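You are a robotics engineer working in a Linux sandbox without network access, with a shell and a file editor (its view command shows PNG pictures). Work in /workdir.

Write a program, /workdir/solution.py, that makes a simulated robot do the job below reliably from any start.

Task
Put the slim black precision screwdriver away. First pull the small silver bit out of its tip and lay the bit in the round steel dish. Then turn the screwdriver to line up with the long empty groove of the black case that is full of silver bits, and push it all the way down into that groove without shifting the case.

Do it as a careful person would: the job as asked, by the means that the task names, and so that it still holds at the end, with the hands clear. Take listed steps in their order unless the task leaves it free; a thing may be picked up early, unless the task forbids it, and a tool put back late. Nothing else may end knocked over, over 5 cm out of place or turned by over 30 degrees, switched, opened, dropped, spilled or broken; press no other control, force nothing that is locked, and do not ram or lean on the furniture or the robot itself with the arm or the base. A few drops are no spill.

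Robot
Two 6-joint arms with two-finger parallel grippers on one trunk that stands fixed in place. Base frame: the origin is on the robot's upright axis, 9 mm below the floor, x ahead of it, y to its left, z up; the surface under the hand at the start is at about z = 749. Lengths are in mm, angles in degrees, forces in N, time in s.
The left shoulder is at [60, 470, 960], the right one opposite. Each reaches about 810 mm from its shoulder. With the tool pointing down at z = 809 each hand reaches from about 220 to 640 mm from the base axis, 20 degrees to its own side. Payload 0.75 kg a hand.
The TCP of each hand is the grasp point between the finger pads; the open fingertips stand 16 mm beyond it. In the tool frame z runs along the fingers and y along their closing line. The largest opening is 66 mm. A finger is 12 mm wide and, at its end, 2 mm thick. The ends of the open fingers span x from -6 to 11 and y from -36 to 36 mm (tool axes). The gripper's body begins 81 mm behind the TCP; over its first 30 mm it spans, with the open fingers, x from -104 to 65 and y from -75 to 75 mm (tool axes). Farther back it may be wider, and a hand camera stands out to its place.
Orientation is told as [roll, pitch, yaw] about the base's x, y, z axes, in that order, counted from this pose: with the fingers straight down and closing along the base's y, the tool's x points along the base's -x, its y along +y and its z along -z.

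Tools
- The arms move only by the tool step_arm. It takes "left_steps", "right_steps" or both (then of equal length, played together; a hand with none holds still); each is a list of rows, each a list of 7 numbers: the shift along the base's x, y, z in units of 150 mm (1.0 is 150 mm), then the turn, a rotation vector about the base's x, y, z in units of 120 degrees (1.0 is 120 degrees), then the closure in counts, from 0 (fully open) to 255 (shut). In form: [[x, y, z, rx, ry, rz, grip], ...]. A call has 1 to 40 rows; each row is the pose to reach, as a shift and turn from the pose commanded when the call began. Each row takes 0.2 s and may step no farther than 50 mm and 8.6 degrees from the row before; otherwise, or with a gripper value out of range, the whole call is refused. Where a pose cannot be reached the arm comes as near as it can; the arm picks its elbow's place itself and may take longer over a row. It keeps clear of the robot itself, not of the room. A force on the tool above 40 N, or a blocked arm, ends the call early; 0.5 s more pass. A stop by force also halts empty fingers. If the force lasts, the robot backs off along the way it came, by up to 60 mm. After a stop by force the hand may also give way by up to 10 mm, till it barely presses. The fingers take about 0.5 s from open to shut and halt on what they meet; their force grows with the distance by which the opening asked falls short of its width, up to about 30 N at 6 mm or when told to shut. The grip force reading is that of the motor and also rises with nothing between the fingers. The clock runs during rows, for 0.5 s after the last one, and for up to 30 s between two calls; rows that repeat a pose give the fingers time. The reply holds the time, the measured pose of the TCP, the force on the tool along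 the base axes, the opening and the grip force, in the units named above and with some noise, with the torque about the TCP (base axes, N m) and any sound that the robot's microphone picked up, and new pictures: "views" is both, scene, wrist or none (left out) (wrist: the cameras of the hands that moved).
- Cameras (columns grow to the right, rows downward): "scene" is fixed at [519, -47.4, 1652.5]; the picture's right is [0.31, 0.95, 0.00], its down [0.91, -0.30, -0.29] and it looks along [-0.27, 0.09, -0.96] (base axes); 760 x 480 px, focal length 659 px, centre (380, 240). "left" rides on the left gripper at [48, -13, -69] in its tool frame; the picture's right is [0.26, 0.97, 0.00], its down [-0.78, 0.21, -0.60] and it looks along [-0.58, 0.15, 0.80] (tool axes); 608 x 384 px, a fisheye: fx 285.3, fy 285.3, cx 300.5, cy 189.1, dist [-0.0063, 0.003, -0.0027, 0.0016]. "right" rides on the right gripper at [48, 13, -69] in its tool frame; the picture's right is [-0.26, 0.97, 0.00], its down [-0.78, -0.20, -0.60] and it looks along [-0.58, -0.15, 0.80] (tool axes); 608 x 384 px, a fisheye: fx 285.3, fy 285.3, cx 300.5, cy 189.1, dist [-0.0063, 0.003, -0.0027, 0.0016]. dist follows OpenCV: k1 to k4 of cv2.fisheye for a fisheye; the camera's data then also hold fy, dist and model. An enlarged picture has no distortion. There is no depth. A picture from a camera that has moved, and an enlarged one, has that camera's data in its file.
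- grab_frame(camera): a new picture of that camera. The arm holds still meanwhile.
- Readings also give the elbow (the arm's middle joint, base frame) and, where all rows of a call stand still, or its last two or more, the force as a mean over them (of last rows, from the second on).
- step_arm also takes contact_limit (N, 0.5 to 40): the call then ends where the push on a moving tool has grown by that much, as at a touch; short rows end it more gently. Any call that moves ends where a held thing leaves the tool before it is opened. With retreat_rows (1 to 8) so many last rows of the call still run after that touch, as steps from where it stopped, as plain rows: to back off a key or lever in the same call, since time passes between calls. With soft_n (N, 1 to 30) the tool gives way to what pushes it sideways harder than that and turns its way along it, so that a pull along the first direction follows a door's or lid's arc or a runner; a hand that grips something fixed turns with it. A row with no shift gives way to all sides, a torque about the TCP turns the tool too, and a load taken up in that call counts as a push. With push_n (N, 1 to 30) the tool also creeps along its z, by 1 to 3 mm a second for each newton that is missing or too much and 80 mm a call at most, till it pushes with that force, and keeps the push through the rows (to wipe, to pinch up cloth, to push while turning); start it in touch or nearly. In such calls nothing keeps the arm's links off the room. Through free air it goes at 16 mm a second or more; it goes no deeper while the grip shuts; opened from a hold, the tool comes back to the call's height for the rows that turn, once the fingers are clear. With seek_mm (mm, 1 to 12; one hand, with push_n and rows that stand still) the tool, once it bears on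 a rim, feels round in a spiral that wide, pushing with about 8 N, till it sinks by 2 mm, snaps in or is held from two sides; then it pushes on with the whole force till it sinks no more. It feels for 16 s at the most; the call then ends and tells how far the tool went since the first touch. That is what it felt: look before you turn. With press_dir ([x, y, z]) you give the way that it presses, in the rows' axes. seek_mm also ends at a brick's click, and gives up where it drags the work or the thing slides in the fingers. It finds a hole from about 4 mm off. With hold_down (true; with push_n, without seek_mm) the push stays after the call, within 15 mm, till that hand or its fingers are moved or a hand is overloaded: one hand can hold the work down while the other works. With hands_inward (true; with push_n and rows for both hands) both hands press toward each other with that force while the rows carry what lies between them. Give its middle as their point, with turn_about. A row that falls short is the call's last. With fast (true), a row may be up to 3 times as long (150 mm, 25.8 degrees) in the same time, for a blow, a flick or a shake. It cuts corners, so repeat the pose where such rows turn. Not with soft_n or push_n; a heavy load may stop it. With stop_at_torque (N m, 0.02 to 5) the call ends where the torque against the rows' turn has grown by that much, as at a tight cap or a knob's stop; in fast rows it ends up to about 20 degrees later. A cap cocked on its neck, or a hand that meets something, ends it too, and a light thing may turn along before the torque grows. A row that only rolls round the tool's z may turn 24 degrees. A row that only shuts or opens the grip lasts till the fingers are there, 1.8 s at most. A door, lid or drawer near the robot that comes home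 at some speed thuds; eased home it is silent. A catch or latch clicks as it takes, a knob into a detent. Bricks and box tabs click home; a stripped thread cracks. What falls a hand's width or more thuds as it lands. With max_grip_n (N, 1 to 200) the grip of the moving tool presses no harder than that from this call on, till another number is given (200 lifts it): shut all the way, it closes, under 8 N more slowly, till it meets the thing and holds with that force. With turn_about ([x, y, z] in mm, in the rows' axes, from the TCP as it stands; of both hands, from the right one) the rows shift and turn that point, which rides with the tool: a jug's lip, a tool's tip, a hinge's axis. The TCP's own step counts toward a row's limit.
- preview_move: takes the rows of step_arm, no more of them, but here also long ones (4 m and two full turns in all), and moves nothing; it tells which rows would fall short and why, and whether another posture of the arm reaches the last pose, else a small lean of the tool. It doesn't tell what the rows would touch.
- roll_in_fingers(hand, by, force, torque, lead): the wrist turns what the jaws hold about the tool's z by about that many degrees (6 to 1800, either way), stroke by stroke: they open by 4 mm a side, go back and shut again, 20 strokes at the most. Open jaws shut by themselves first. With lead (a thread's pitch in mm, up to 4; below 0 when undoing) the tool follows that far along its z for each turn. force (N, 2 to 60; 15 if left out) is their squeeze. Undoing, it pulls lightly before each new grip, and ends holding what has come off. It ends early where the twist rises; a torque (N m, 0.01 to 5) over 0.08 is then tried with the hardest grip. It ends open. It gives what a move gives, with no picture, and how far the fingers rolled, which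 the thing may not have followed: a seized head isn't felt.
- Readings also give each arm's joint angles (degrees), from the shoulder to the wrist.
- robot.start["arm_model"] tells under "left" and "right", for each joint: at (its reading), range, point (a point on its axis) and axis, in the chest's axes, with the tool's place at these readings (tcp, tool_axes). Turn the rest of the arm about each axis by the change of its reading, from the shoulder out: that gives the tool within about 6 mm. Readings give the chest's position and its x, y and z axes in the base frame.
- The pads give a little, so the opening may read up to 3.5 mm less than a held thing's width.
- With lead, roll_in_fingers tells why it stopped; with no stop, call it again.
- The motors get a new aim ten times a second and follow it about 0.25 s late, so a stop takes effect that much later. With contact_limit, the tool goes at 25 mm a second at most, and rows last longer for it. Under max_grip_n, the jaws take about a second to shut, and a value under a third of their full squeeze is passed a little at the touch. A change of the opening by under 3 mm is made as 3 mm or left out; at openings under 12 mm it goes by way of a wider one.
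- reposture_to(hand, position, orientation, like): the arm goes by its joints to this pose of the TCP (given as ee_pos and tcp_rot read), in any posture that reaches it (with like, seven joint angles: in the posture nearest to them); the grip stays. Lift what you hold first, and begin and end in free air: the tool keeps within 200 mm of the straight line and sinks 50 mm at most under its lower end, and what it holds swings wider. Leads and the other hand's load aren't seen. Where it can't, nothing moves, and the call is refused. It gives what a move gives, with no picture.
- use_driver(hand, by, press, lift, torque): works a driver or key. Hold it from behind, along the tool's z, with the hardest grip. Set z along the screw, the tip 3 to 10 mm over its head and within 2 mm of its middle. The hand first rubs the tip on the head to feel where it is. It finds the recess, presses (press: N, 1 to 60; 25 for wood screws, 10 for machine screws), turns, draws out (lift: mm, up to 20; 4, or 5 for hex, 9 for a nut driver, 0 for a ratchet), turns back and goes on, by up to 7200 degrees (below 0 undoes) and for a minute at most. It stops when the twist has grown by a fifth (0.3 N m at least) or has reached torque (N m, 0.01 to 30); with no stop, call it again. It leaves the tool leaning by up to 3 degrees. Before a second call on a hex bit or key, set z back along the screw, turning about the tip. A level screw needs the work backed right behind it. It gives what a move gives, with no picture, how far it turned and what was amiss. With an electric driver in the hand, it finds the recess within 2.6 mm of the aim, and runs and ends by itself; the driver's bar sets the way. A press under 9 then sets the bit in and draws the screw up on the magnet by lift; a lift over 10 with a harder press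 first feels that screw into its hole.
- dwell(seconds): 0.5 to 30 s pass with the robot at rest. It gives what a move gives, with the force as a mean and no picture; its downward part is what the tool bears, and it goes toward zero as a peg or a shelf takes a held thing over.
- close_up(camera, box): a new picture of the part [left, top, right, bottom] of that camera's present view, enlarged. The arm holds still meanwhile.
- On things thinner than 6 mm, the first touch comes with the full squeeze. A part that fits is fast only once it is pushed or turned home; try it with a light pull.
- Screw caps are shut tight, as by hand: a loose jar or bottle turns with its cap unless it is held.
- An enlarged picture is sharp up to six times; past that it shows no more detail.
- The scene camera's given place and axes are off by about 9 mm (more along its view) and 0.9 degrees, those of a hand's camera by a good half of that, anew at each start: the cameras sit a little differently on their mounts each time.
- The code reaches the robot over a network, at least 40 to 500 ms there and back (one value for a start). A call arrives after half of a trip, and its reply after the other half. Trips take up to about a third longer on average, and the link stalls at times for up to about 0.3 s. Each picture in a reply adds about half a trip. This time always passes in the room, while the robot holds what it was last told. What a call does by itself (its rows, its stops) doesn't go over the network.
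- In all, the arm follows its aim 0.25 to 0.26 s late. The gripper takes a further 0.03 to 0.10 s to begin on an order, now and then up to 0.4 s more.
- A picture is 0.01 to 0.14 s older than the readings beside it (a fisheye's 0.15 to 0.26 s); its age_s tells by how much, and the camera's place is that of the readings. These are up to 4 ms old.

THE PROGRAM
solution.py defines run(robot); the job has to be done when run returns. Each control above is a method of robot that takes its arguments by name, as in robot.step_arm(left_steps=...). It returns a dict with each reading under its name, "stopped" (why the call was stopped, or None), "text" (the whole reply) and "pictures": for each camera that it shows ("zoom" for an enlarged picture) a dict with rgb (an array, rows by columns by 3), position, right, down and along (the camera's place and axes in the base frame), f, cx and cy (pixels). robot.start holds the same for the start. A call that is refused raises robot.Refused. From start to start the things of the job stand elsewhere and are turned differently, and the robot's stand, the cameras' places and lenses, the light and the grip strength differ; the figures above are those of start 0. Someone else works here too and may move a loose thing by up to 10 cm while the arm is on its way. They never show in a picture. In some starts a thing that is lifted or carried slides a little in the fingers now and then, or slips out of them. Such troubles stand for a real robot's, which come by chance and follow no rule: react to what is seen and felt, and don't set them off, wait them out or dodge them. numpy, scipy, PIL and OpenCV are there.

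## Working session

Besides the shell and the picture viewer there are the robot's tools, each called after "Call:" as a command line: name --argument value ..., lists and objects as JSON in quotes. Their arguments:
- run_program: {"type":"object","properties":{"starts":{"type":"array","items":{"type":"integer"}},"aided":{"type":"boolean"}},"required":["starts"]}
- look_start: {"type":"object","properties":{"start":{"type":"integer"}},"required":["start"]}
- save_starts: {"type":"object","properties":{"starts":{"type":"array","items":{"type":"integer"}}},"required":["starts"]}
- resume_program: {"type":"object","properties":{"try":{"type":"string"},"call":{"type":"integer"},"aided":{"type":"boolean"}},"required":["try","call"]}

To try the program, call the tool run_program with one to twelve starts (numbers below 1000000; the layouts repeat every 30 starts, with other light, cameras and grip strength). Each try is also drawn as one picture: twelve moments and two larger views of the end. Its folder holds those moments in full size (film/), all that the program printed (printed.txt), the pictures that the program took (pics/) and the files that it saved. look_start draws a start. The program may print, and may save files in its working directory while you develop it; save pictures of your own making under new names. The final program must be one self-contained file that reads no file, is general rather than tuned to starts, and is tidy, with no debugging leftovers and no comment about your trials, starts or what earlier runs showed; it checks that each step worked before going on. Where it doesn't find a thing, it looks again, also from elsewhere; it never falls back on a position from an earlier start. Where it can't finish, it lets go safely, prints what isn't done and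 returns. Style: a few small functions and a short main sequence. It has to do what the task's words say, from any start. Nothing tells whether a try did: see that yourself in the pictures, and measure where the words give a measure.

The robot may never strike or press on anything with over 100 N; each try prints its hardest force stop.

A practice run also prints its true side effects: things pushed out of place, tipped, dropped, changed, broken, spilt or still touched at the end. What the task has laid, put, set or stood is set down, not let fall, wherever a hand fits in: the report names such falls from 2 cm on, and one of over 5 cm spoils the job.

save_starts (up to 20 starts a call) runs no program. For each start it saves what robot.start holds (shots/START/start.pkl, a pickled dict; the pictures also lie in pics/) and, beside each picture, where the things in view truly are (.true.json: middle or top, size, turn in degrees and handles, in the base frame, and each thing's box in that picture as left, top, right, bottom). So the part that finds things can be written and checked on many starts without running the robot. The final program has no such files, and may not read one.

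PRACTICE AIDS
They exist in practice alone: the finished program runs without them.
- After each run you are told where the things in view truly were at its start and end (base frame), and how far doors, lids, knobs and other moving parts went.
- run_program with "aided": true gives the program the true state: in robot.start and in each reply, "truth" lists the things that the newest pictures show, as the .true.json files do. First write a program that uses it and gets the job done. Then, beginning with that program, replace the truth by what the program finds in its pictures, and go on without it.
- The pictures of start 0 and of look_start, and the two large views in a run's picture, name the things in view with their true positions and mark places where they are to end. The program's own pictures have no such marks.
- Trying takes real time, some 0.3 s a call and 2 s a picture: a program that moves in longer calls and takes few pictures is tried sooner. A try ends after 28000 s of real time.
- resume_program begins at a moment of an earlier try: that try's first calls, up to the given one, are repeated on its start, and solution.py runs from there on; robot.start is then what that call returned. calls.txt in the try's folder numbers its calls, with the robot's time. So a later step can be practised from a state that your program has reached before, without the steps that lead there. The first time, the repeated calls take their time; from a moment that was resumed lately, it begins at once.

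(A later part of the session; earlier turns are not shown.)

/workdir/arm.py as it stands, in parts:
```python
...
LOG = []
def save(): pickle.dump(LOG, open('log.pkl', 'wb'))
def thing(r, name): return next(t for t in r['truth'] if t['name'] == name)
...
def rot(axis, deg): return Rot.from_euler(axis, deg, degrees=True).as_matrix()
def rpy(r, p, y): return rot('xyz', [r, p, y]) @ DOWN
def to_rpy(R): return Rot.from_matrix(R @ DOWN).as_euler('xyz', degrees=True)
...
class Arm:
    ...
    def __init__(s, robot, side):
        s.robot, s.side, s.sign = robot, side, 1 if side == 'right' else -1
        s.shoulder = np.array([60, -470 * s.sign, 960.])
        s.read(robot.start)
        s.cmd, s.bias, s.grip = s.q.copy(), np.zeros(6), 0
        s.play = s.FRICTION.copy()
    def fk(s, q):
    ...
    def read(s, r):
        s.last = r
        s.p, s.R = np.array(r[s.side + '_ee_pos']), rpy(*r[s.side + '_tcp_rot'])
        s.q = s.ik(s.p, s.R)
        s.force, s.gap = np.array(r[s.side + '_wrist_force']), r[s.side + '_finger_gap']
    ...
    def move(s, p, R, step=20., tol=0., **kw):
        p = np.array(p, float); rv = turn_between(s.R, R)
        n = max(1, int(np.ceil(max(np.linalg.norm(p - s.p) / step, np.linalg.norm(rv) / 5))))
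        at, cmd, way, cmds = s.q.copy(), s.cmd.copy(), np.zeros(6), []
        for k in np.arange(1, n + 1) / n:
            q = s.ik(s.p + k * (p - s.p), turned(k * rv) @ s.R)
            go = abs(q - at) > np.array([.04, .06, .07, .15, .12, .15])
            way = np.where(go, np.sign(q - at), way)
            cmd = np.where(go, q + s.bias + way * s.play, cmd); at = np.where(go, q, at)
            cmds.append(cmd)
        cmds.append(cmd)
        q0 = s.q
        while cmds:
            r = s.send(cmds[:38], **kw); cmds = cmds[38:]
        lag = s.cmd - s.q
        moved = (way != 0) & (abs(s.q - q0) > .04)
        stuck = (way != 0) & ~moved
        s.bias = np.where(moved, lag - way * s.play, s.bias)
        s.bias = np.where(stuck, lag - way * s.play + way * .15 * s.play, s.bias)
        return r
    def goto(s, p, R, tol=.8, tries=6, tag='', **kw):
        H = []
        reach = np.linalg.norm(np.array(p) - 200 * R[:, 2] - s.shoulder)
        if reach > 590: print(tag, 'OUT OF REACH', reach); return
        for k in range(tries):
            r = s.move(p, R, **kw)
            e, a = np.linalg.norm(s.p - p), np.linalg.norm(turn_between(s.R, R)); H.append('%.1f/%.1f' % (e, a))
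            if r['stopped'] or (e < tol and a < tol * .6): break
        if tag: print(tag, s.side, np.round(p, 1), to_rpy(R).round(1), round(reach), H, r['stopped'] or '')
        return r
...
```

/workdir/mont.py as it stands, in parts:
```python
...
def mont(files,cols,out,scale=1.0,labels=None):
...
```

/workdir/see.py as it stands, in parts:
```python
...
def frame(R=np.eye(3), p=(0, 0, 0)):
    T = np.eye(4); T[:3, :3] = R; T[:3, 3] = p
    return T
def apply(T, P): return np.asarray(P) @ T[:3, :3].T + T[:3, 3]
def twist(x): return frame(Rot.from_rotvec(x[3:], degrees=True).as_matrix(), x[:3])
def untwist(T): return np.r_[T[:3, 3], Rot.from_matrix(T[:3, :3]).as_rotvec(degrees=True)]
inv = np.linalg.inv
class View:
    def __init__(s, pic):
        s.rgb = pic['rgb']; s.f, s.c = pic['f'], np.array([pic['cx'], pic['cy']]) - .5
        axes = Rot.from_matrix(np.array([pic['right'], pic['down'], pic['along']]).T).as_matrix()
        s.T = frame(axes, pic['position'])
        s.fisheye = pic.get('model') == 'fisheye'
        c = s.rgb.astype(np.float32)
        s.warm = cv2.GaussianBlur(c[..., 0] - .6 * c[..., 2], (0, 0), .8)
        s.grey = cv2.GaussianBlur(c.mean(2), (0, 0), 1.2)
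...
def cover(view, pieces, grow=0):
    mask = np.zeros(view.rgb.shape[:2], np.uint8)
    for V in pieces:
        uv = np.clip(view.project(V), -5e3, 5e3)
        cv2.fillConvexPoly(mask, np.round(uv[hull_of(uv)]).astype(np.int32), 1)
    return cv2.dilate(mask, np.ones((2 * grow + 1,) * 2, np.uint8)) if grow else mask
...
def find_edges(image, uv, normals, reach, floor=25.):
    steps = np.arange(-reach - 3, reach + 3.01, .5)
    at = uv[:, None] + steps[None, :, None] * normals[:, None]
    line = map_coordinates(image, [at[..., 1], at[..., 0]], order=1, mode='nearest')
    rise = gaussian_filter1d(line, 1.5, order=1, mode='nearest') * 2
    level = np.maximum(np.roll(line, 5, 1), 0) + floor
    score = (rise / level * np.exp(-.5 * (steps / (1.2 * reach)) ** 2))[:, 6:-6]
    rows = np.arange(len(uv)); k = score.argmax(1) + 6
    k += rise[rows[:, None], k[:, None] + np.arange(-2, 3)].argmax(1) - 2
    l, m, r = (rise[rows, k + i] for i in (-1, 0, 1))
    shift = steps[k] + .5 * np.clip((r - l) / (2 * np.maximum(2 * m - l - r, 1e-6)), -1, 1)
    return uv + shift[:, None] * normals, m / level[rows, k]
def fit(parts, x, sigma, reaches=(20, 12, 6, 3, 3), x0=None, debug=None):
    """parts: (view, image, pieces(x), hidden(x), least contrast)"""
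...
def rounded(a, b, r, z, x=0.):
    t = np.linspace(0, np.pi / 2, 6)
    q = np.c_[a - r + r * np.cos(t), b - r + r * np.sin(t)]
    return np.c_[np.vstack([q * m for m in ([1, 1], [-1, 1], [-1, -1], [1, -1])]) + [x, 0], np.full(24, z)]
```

View /workdir/v/a.png

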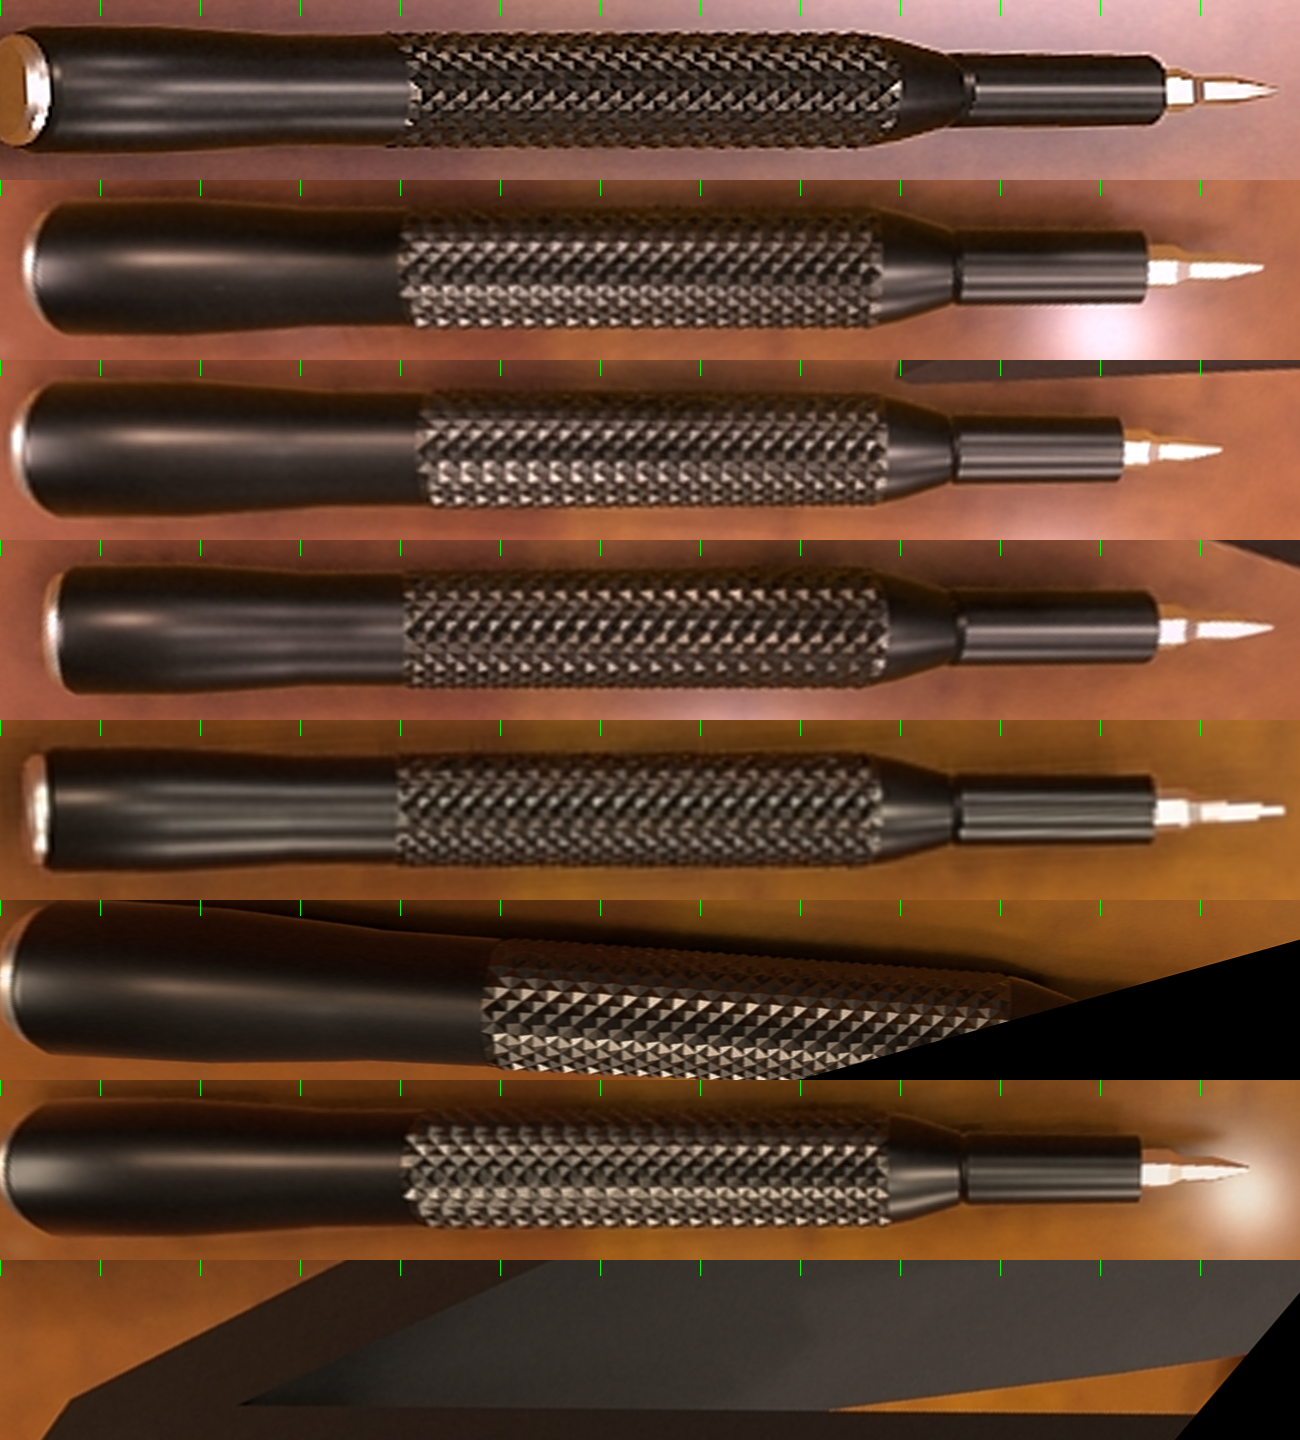

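```bash
cd /workdir; cat > m2.py <<'E'
from arm import *; from see import *; from mont import mont
import sys
def finger_pieces(gap):
    out=[]
    for s in (-1,1):
        out.append(np.array([[x,s*(gap/2+y),z] for x,y,z in [(-7,0,16),(7,0,16),(-7,2,16),(7,2,16),(-12,0,-55),(22,0,-55),(-12,45,-45),(24,45,-45)]]))
    return out
def case_pieces(d=(53,65,7,20,7)): return [np.vstack([rounded(d[0],d[1],d[2],0),rounded(d[0],d[1],d[2],d[3])])]
def groove(d=(8,60,5,-35.5,20)): return [rounded(d[0],d[1],d[2],d[4],d[3])]
def bits(): return [np.vstack([rounded(33,59,1,20,15),rounded(33,59,1,36,15)])]
if __name__=='__main__':
  OUT=[];ims=[]
  for run in sys.argv[1:]:
    L=pickle.load(open(f'runs/{run}/log.pkl','rb'))
    g=thing(L[0],'bit case groove'); T0=frame(rot('z',g['yaw']-180),np.array(g['top'])-[0,0,7])@frame(p=[35.5,0,0])
    for e in L:
        if e['tag'][:2] not in ('cl','cr','sc'): continue
        v=View(e['pic']); Tt=frame(e['R'],e['p'])
        fm=cover(v,[apply(Tt,f) for f in finger_pieces(66)],25) if e['tag']!='sc' else np.zeros(v.warm.shape,np.uint8)
        P=lambda x,B:[apply(T0@twist(x),b) for b in B]
        hid=lambda x:fm|cover(v,P(x,bits()),2)
        dbg={}
        sg=np.array([20,20,20,5,5,5])
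        x,fr,me=fit([(v,v.warm,lambda x:P(x,case_pieces()),hid,.08)],np.zeros(6),sg,reaches=(60,40,30,20,12,6))
        x,fr,me=fit([(v,v.warm,lambda x:P(x,case_pieces()),hid,.08),(v,v.grey,lambda x:P(x,groove()),lambda x:fm,.02)],x,sg,reaches=(6,3,3),debug=dbg,x0=np.zeros(6))
        print(run,e['tag'],to_rpy(e['R']).round(),x,'%.2f %.2f'%(fr,me))
        ims+=list(dbg.values()); OUT.append((run,e,T0,x,fm))
  pickle.dump(OUT,open('m2.pkl','wb'))
  mont([ims[i] for i in (0,1,2,3,5,8,11,14)],4,'v/a.png',.75)
E
python3 m2.py 007_start1 007_start2
```

```text
007_start1 scene [0. 0. 0.] [-15.    -1.65  -2.52   0.22  -0.93  -1.02] 0.98 0.09
007_start1 sc [0. 0. 0.] [-16.29  -1.63   1.33   0.23  -1.34  -1.07] 0.98 0.22
007_start1 cr0 [ 1.  1. 78.] [ 0.72 -2.62 -3.62 -0.64 -2.9   3.81] 0.76 0.26
007_start1 cr1 [  1. -20.  77.] [-7.35  0.36 -7.65 -0.16 -0.71  4.44] 0.81 0.25
007_start1 cr2 [-1. 19. 77.] [ 4.2  -5.38  1.64 -1.12 -0.27  3.12] 0.72 0.30
007_start1 cr3 [15.  1. 60.] [-1.3  -3.42 -2.85 -0.89 -3.92  4.05] 0.88 0.37
007_start1 cr4 [ 0. -1. 30.] [ 2.48 -4.35 -1.67 -6.09 12.28  2.61] 0.58 0.17
007_start1 cr5 [ -0. -16.   0.] [ 6.27  1.93 11.6  11.43 -1.4   3.93] 0.29 1.68
007_start1 cr6 [ 20. -10.  -0.] [ 1.98  2.09 -5.24 -1.7   0.54  4.34] 0.55 0.40
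007_start1 cr7 [  0.  10. -30.] [ 3.66 -3.79 -3.23 -7.73 -1.53  3.78] 0.80 0.46
007_start1 cr8 [  2. -11. 100.] [-2.44 -1.31 -2.27 -1.48 -1.29  4.13] 0.70 0.34
007_start1 cr9 [-1. -1. 78.] [ 1.35 -2.99 -4.36 -0.7  -2.45  3.83] 0.75 0.23
007_start1 cl0 [ 0. 32. 90.] [ -7.42  -1.27 -19.08   1.6   -2.92  -1.93] 0.91 0.35
007_start1 cl1 [-1. 46. 70.] [ -8.31  -4.71 -17.82   1.81  -4.97  -2.28] 0.75 0.38
007_start1 cl2 [  0.  28. 110.] [ -6.28   1.57 -18.68   1.67  -2.24  -1.7 ] 0.93 0.24
007_start1 cl3 [ 10.  26. 129.] [ -8.2   -3.48 -18.04   1.7   -3.34  -1.8 ] 0.90 0.29
007_start1 cl4 [ -4. -34. -52.] [ 16.12  -4.97 -10.35   1.72  -1.34  -1.27] 0.87 0.09
007_start2 scene [ 0.  0. -0.] [  9.13 -11.06 -22.22   0.18  -3.95  -0.57] 0.97 0.15
007_start2 sc [ 0.  0. -0.] [  9.99 -12.65 -22.28   4.05  -6.25  -0.32] 0.87 0.29
007_start2 cr0 [ 1.  1. 78.] [  1.94 -13.86  -2.66   0.54  -3.95   1.1 ] 0.93 0.44
007_start2 cr1 [  0. -20.  78.] [-3.45 -9.27 -9.85 -0.96  1.77  1.81] 0.77 0.19
007_start2 cr3 [15. -1. 59.] [ -2.43 -11.34  -0.08  -0.1   -2.06   1.69] 0.83 0.30
007_start2 cr4 [-0. -0. 30.] [  1.55 -14.61  -2.33  -5.96   6.78   0.33] 0.56 0.26
007_start2 cr5 [ -0. -16.   0.] [  3.85 -14.54  -3.34  -3.1   -0.43   0.38] 0.94 0.31
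007_start2 cr6 [ 20. -10.  -0.] [  3.55  -8.78 -16.9   12.99   2.71   1.31] 0.35 1.60
007_start2 cr7 [ -0.   9. -30.] [-2.62 -9.5  -3.3  -5.86  1.12  1.59] 0.85 0.36
007_start2 cr8 [  3. -11. 100.] [-0.37 -9.36 -2.72 -2.26 -2.07  1.81] 0.65 0.40
007_start2 cr9 [-1. -1. 78.] [  2.01 -14.94  -3.23   0.23  -4.11   1.12] 0.94 0.40
007_start2 cl0 [ 1. 32. 91.] [ 1.26 -1.4  -1.44  2.87 -6.94 -2.58] 0.90 0.25
007_start2 cl1 [-2. 46. 69.] [ 0.3   0.49 -7.06  2.76 -7.32 -2.05] 0.62 0.47
007_start2 cl2 [  0.  28. 110.] [ 2.33 -1.32  3.42  2.36 -6.51 -2.85] 0.92 0.38
007_start2 cl3 [ 16.  24. 142.] [ 1.09 -2.88  2.03  2.64 -7.15 -2.98] 0.82 0.35
007_start2 cl4 [ 19.  23. 146.] [ 0.33 -3.14  1.58  2.63 -6.91 -2.98] 0.78 0.34
```

View /workdir/v/a.png

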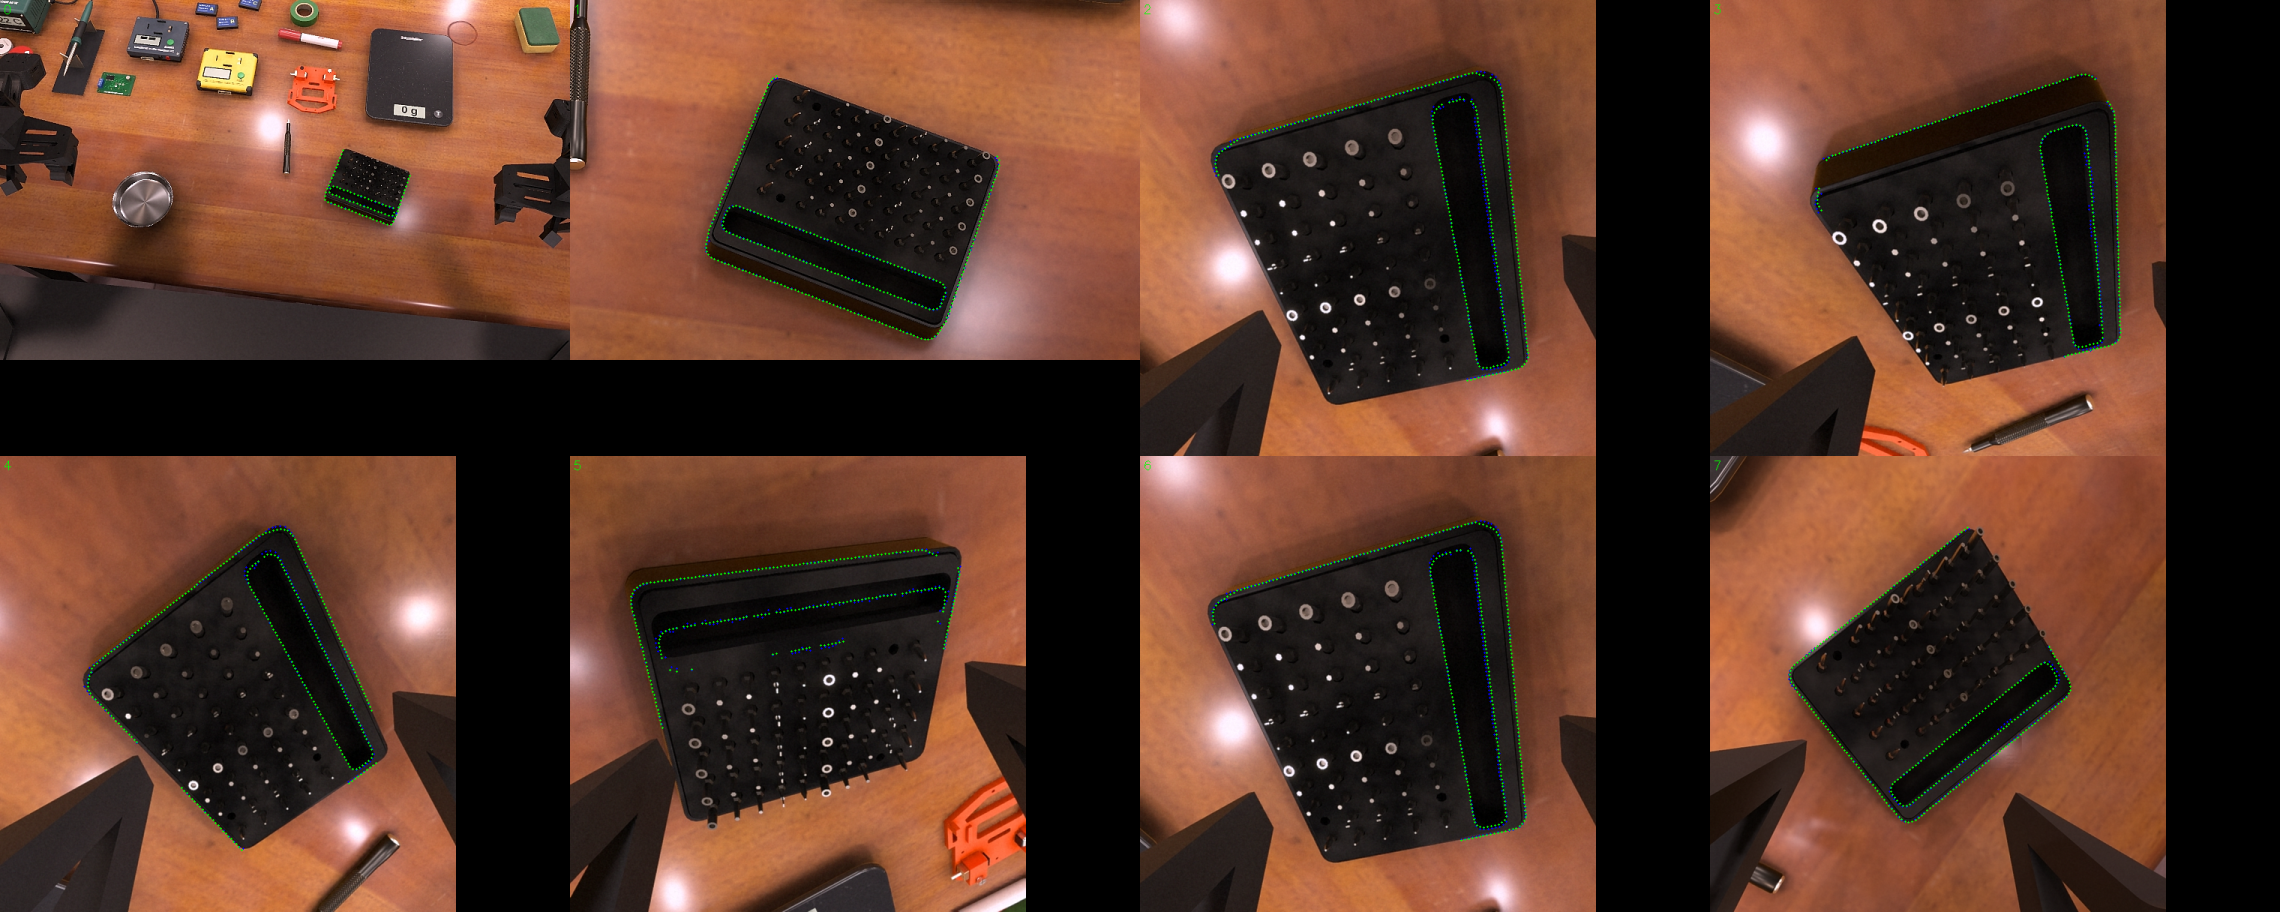

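```bash
cd /workdir; python3 - <<'E'
s=open('see.py').read()
s=s.replace("s.warm = cv2.GaussianBlur(c[..., 0] - .6 * c[..., 2], (0, 0), .8)","s.warm = cv2.GaussianBlur(c[..., 0] - .25 * c[..., 2], (0, 0), .8)")
s=s.replace("score = (rise / level *","score = (rise / np.sqrt(level) *")
open('see.py','w').write(s)
E
cat > m3.py <<'E'
from arm import *; from see import *; from mont import mont
def fingers(gap,d):
    xa,xb,t,xc,xd,yc,yd,g0=d
    return [np.array([[x,s*(gap/2+g0+y),z] for x,y,z in [(xa,0,16),(xb,0,16),(xa,t,16),(xb,t,16),(xc,0,-14),(xd,0,-14),(xc,yc,-14),(xd,yd,-14)]]) for s in (-1,1)]
def stumps(gap): return [np.array([[x,s*(gap/2+y),z] for x in (-20,20) for y in(-1,40) for z in (-60,-13)]) for s in (-1,1)]
d0=np.array([-6,6,2,-8,10,15,15,0.])
sets=[]
for run in ('007_start1','007_start2'):
    L=pickle.load(open(f'runs/{run}/log.pkl','rb'))
    for h in 'lr':
        S=[(View(e['pic']),frame(e['R'],e['p']),e['gap']) for e in L if e['tag'][:2]=='f'+h]
        sets.append(S)
        print([s[2] for s in S], untwist(inv(S[0][1])@S[0][0].T))
def parts(S,getx,getd):
    out=[]
    for v,T,gap in S[:3]:
        out.append((v,v.warm,lambda x,T=T,gap=gap:[apply(T@twist(getx(x)),f) for f in fingers(gap,getd(x))],
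           lambda x,T=T,gap=gap,v=v:cover(v,[apply(T@twist(getx(x)),f) for f in stumps(gap)],2),.08))
    return out
X=[]
for S in sets:
    x,fr,me=fit(parts(S,lambda x:x,lambda x:d0),np.zeros(6),np.array([5,5,5,.1,.1,.1]),reaches=(40,30,20,10)); print(x,fr,me); X.append(x)
P=[]
for i,S in enumerate(sets): P+=parts(S,lambda x,i=i:x[8+6*i:14+6*i],lambda x:x[:8])
dbg={}
x,fr,me=fit(P,np.r_[d0,np.concatenate(X)],np.r_[[.01,3,1,5,5,10,10,1],np.tile([5,5,5,.3,.3,.3],4)],reaches=(20,12,8,5,3,3),debug=dbg,x0=np.r_[d0,np.zeros(24)])
print(x[:8],fr,me);print(x[8:].reshape(4,6))
mont([i[220:520] for i in dbg.values()],3,'v/a.png',.8)
E
python3 m3.py
```

```text
[65.9, 35.0, 14.0, 0.0] [ 47.58 -11.51 -69.16 -31.09 -24.01  72.44]
[65.9, 35.0, 14.0, 0.0] [ 48.76  12.67 -68.9  -25.61 -33.42 100.81]
[66.0, 35.0, 14.0, 0.0] [ 48.08 -11.99 -69.69 -31.18 -24.02  72.39]
[66.0, 35.0, 14.0, 0.0] [ 48.46  12.68 -69.08 -25.7  -33.35 100.8 ]
[-4.06  3.65  9.8  -0.16 -0.05  0.05] 0.6028368794326241 1.3039040063710745
[ 3.93  0.3   0.51  0.07 -2.06 -0.03] 0.6614583333333334 0.9818346037507062
[ 6.2  -3.13 -8.62 -0.06 -1.68  0.33] 0.5887445887445888 1.158422444390241
[ 6.12 -0.53 -0.27  0.08 -0.17 -0.07] 0.6178010471204188 1.198601303399037
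[-6.    4.16  1.53 -9.72 10.83 15.   13.46  0.11] 0.8262068965517242 0.25834026275885924
[[-2.85  3.64 10.91 -0.74 -0.19  0.09]
 [ 4.83  0.39  1.28  0.46 -0.04  0.05]
 [ 7.16 -3.1  -7.95 -0.13  0.09  0.39]
 [ 7.18 -0.45  0.57  0.54  0.52 -0.  ]]
```

View /workdir/v/a.png

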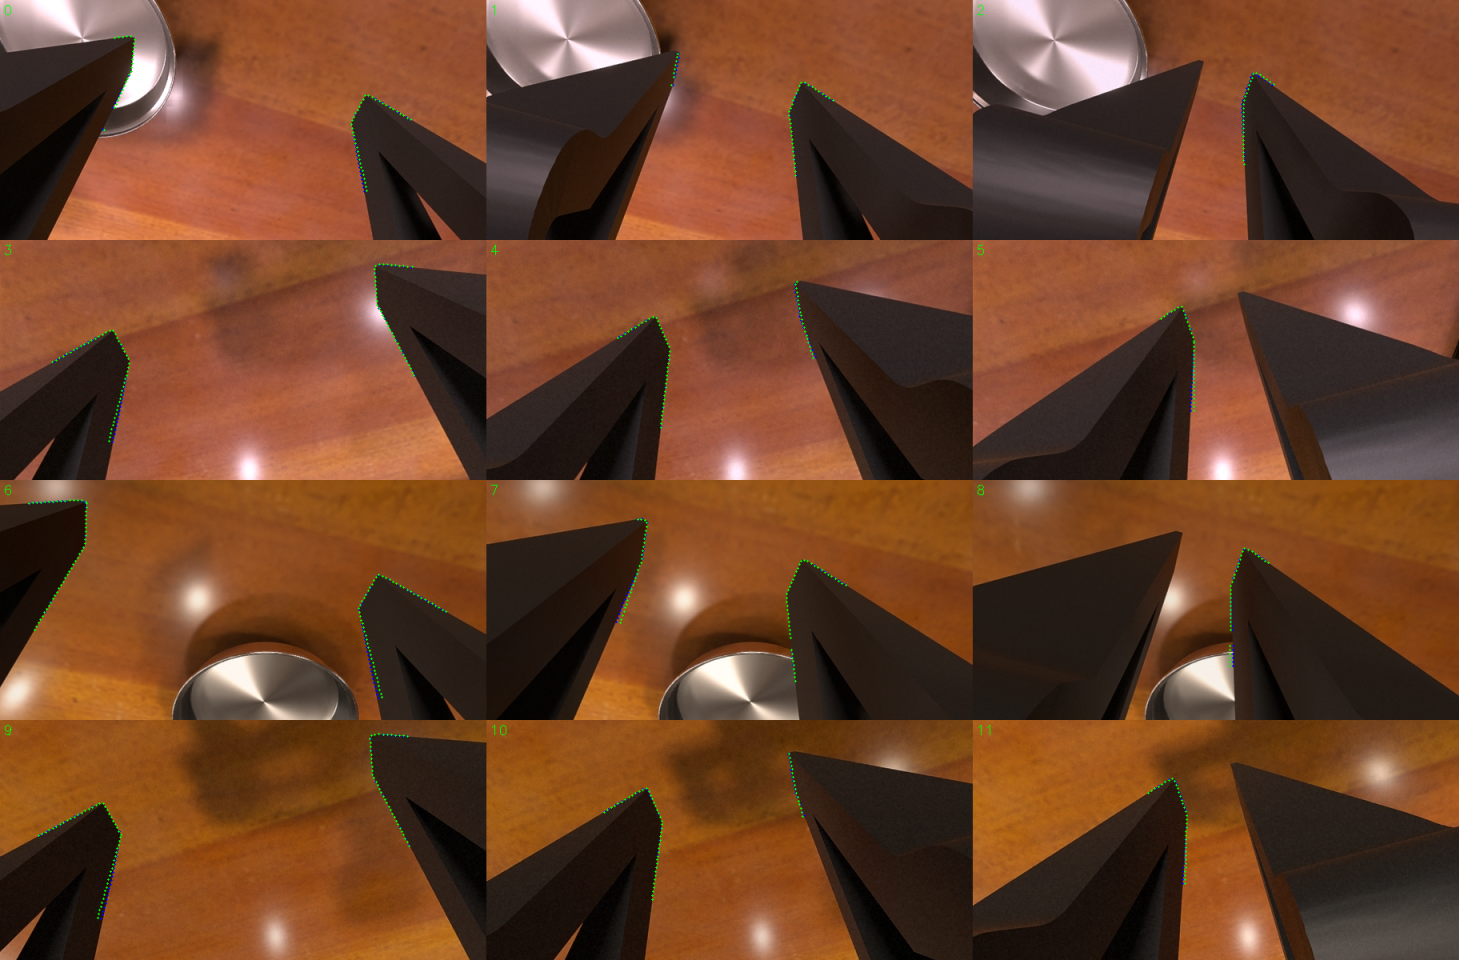

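```bash
cd /workdir; python3 - <<'E'
s=open('m3.py').read()
a=s.index('def fingers'); b=s.index('sets=[]')
s=s[:a]+'''def fingers(gap,d):
    out=[]
    for s,(xa,xb,t,xc,xd,yd,g0,zt) in zip((-1,1),d.reshape(2,8)):
        out.append(np.array([[x,s*(gap/2+g0+y),z] for x,y,z in [(xa,0,zt),(xb,0,zt),(xa,t,zt),(xb,t,zt),(xc,0,-14),(xd,0,-14),(xc,yd,-14),(xd,yd,-14)]]))
    return out
def stumps(gap): return [np.array([[x,s*(gap/2+y),z] for x in (-18,12) for y in(-1,20) for z in (-30,-12)]) for s in (-1,1)]
d0=np.array([-5,5,1.5,-9,11,14,0.,16]*2)
'''+s[b:]
s=s.replace("x[8+6*i:14+6*i],lambda x:x[:8]","x[16+6*i:22+6*i],lambda x:x[:16]").replace("[.01,3,1,5,5,10,10,1]","[.01,3,1,5,5,10,.5,.01,3,3,1,5,5,10,.5,1]").replace("print(x[:8],fr,me);print(x[8:]","print(x[:16].reshape(2,8),fr,me);print(x[16:]")
s=s.replace("mont([","""
d=x[:16]
for S in sets:
  for k in range(3):
    print(k,fit(parts(S[k:k+1],lambda x:x,lambda x:d),np.zeros(6),np.array([6,6,6,.3,.3,.3]),reaches=(50,30,20,10,5,3,3)))
mont([""")
open('m3.py','w').write(s)
E
python3 m3.py | tail -19
```

```text
[ 6.59 -0.48  0.42  0.27 -0.03 -0.02] 0.8868613138686131 0.3380520096374048
[[-5.    5.16  1.38 -9.2  11.88 13.5   0.13 16.  ]
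 [-5.15  5.03  1.62 -8.39 11.26 14.99  0.12 16.06]] 0.8620996441281139 0.23326963768983727
[[-3.85  3.58 10.84 -0.82 -0.09 -0.13]
 [ 3.77  0.17  1.26 -0.12  0.45 -0.18]
 [ 6.26 -3.25 -7.94 -0.48 -0.1   0.13]
 [ 6.16 -0.63  0.52  0.04  0.97 -0.19]]
0 (array([-4.22,  2.65, 11.65, -2.93,  0.43, -1.43]), np.float64(0.9387755102040817), np.float64(0.3837090946585626))
1 (array([-4.2 ,  3.86, 11.71, -0.97, -0.15, -0.07]), np.float64(0.9565217391304348), np.float64(0.09567822002764093))
2 (array([-3.12,  2.91,  8.43, -0.48, -0.13, -0.03]), np.float64(0.8636363636363636), np.float64(0.34421816241563763))
0 (array([3.64, 0.56, 1.46, 0.76, 0.51, 0.32]), np.float64(0.9224137931034483), np.float64(0.14224045235589255))
1 (array([ 3.58,  0.04,  1.86, -0.08,  0.46, -0.19]), np.float64(0.978021978021978), np.float64(0.09339672371968316))
2 (array([ 4.26,  0.53,  0.  , -0.01,  0.43,  0.61]), np.float64(0.782051282051282), np.float64(0.17447419842991763))
0 (array([ 6.2 , -3.31, -7.97, -0.53, -0.02,  0.09]), np.float64(0.8547008547008547), np.float64(0.10548750650269292))
1 (array([ 6.16, -3.25, -7.63, -0.72,  0.01, -0.05]), np.float64(0.8803418803418803), np.float64(0.18661853670581433))
2 (array([ 6.18, -3.24, -7.7 , -0.59, -0.13, -0.02]), np.float64(0.8620689655172413), np.float64(0.16669483352070735))
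0 (array([ 6.04, -0.36,  0.75,  0.64,  1.12,  0.13]), np.float64(0.9043478260869565), np.float64(0.1225547702259023))
1 (array([ 6.02, -0.78,  0.93,  0.07,  0.93, -0.27]), np.float64(1.0), np.float64(0.07381789882927853))
2 (array([ 6.11, -0.58,  0.69, -0.12,  0.91, -0.03]), np.float64(0.8076923076923077), np.float64(0.1710152117364926))
```

```bash
cd /workdir; python3 - <<'E'
s=open('arm.py').read()
a=s.index("        lag = s.cmd - s.q\n"); b=s.index("    def goto(")
s=s[:a]+'''        lag = s.cmd - s.q
        moved = (way != 0) & (way * (s.q - q0) > np.array([.04, .07, .07, .1, .1, .1]))
        stuck = (way != 0) & ~moved
        back = moved & (way == -s.way) & (n < 3)
        s.play = np.where(back, np.clip(s.play + .5 * (way * (lag - s.lag) / 2 - s.play), .5 * s.FRICTION, 1.6 * s.FRICTION), s.play)
        s.bias = np.where(moved, lag - way * s.play, s.bias)
        s.extra = np.where(stuck, s.extra * (way == np.sign(s.extra)) + way * (.08 * s.play + .5 * abs(q - s.q)), 0)
        s.way, s.lag = np.where(moved, way, s.way), np.where(moved, lag, s.lag)
        LOG.append(dict(tag='mv', side=s.side, q0=q0, qt=q, q=s.q, cmd=s.cmd, way=way, play=s.play, e=s.p - p))
        return r
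'''+s[b:]
s=s.replace("s.play = s.FRICTION.copy()","s.play = s.FRICTION.copy(); s.way, s.lag, s.extra = np.zeros((3, 6))")
s=s.replace("q + s.bias + way * s.play, cmd)","q + s.bias + way * s.play + s.extra * (way == np.sign(s.extra)), cmd)")
open('arm.py','w').write(s)
E
cat > e5.py <<'E'
def run(robot):
    L, R = Arm(robot, 'left'), Arm(robot, 'right')
    rng = np.random.default_rng(0)
    R.goto([300, -330, 950], rpy(0, 0, 0), tries=1)
    for A, c, o in ((L, [400, 60, 850], (0, 40, 90)), (R, [380, -120, 850], (0, -25, 80))):
        A.goto(c, rpy(*o), tag='big')
        for k in range(14):
            A.goto(np.array(c) + rng.normal(0, 3, 3), rpy(*o), tag='s')
        A.goto([300, -330 * A.sign, 950], rpy(0, 0, 0), tries=1)
    save()
E
cat arm.py e5.py > solution.py
```

```text
(no output)
```

Call:
run_program --starts '[3]'

```text
start 3: the program ran to its end; ended at 140 s after 121 calls; force stops 0; side effects: none; picture: runs/008_start3/film.png
truly, at the start (base frame, mm): precision screwdriver middle [503.0, 31.0, 736.0], turned 8.0 degrees; steel parts dish middle [357.0, 233.0, 745.0], turned -21.0 degrees; bit case groove top [416.0, -119.0, 737.0], turned 168.0 degrees; nut socket bit middle [426.0, -174.0, 751.0], turned 168.0 degrees; thick hex bit middle [428.0, -163.0, 751.0], turned 168.0 degrees; thin hex bit middle [431.0, -153.0, 751.0], turned 168.0 degrees; nut socket bit middle [440.0, -177.0, 751.0], turned 168.0 degrees; nut socket bit middle [438.0, -121.0, 751.0], turned 168.0 degrees; pointed bit middle [435.0, -131.0, 751.0], turned 168.0 degrees; thick hex bit middle [443.0, -166.0, 751.0], turned 168.0 degrees; nut socket bit middle [454.0, -180.0, 751.0], turned 168.0 degrees; nut socket bit middle [452.0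, -124.0, 751.0], turned 168.0 degrees; thick hex bit middle [440.0, -110.0, 751.0], turned 168.0 degrees; thick hex bit middle [457.0, -170.0, 751.0], turned 168.0 degrees; thin hex bit middle [459.0, -159.0, 751.0], turned 168.0 degrees; nut socket bit middle [469.0, -183.0, 751.0], turned 168.0 degrees
truly, at the end (base frame, mm): precision screwdriver middle [503.0, 31.0, 736.0], turned 8.0 degrees; steel parts dish middle [357.0, 233.0, 745.0], turned -21.0 degrees; bit case groove top [416.0, -119.0, 737.0], turned 168.0 degrees; nut socket bit middle [426.0, -174.0, 751.0], turned 168.0 degrees; nut socket bit middle [440.0, -177.0, 751.0], turned 168.0 degrees; thick hex bit middle [428.0, -163.0, 751.0], turned 168.0 degrees; nut socket bit middle [454.0, -180.0, 751.0], turned 168.0 degrees; thick hex bit middle [443.0, -166.0, 751.0], turned 168.0 degrees; nut socket bit middle [469.0, -183.0, 751.0], turned 168.0 degrees; thin hex bit middle [431.0, -153.0, 751.0], turned 168.0 degrees; thick hex bit middle [457.0, -170.0, 751.0], turned 168.0 degrees; nut socket bit middle [483.0, -186.0, 751.0], turned 168.0 degrees; thick hex bit middle [471.0, -173.0, 751.0], turned 168.0 degrees; thin hex bit middle [459.0, -159.0, 751.0], turned 168.0 degrees; pointed bit middle [435.0, -131.0, 751.0], turned 168.0 degrees; nut socket bit middle [438.0, -121.0, 751.0], turned 168.0 degrees
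] [ 0. 40. 90.] 445 ['2.9/0.3', '0.9/0.3', '1.7/0.5', '1.3/0.1', '1.5/0.3', '2.0/0.1'] 
s left [396.2  58.1 850.1] [ 0. 40. 90.] 442 ['2.5/0.4', '0.6/0.3'] 
s left [393.   59.3 846.3] [ 0. 40. 90.] 438 ['1.4/0.4', '0.8/0.3'] 
s left [397.8  58.4 849.1] [ 0. 40. 90.] 443 ['1.3/0.3', '0.9/0.1', '1.4/0.3', '0.8/0.4'] 
s left [401.2  63.1 849.6] [ 0. 40. 90.] 442 ['0.8/0.5', '2.1/0.3', '1.6/0.4', '0.6/0.3'] 
s left [404.1  58.  851.1] [ 0. 40. 90.] 448 ['2.1/0.4', '1.9/0.3', '1.1/0.3', '1.0/0.3', '2.1/0.2', '3.0/0.3'] 
s left [402.7  60.3 847.8] [ 0. 40. 90.] 445 ['2.7/0.1', '1.8/0.3', '0.7/0.2'] 
s left [397.2  58.6 850.7] [ 0. 40. 90.] 442 ['1.6/0.3', '0.5/0.2'] 
s left [397.   59.4 849.5] [ 0. 40. 90.] 442 ['1.4/0.1', '0.5/0.2'] 
s left [401.6  60.6 851.1] [ 0. 40. 90.] 444 ['1.6/0.4', '1.4/0.3', '1.4/0.1', '0.4/0.1'] 
s left [398.   59.6 852.4] [ 0. 40. 90.] 442 ['1.1/0.1', '1.1/0.1', '1.4/0.3', '1.5/0.3', '1.5/0.3', '0.9/0.3'] 
s left [404.5  56.2 854.5] [ 0. 40. 90.] 450 ['1.6/0.4', '1.4/0.3', '1.7/0.3', '2.0/0.4', '3.4/0.7', '1.9/0.3'] 
big right [ 380 -120  850] [  0. -25.  80.] 412 ['6.1/1.9', '3.6/0.5', '2.8/0.3', '1.0/0.2', '0.7/0.2'] 
s right [ 384.  -117.7  850.8] [  0. -25.  80.] 416 ['2.0/0.3', '2.9/0.2', '0.6/0.3'] 
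s right [ 379.1 -115.6  855.9] [  0. -25.  80.] 415 ['2.2/0.4', '0.9/0.3', '0.8/0.2', '1.8/0.3', '1.7/0.3', '1.8/0.3'] 
s right [ 385.4 -116.1  851.1] [  0. -25.  80.] 418 ['1.6/0.5', '2.2/0.4', '2.3/0.8', '0.9/0.5', '1.2/0.2', '0.6/0.1'] 
s right [ 376.4 -120.   852. ] [  0. -25.  80.] 409 ['0.7/0.2'] 
s right [ 376.1 -118.8  851.3] [  0. -25.  80.] 410 ['1.1/0.2', '0.8/0.3', '0.5/0.2'] 
s right [ 382.1 -123.6  848. ] [  0. -25.  80.] 411 ['1.7/0.1', '1.6/0.1', '1.1/0.3', '0.7/0.2'] 
s right [ 378.7 -123.5  855.2] [  0. -25.  80.] 409 ['1.4/0.3', '2.8/0.3', '1.0/0.3', '0.4/0.3'] 
s right [ 378.5 -119.   849.2] [  0. -25.  80.] 411 ['0.9/0.2', '1.0/0.4', '0.2/0.2'] 
s right [ 384.8 -116.   851.9] [  0. -25.  80.] 418 ['0.9/0.1', '0.5/0.3'] 
s right [ 373.4 -119.8  852.1] [  0. -25.  80.] 407 ['1.7/0.1', '1.2/0.3', '1.5/0.2', '2.5/0.1', '1.2/0.4', '0.9/0.3'] 
s right [ 383.  -121.9  855.5] [  0. -25.  80.] 414 ['0.8/0.1'] 
s right [ 376.  -122.   852.8] [  0. -25.  80.] 408 ['4.3/0.5', '2.2/0.1', '1.0/0.6', '2.5/0.4', '3.2/0.6', '0.8/0.1'] 
s right [ 380.1 -114.   850.6] [  0. -25.  80.] 416 ['2.7/0.1', '0.9/0.1', '1.2/0.2', '0.9/0.3', '1.2/0.3', '1.1/0.3'] 
s right [ 378.1 -121.1  846.7] [  0. -25.  80.] 409 ['2.5/0.2', '0.7/0.1']
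```

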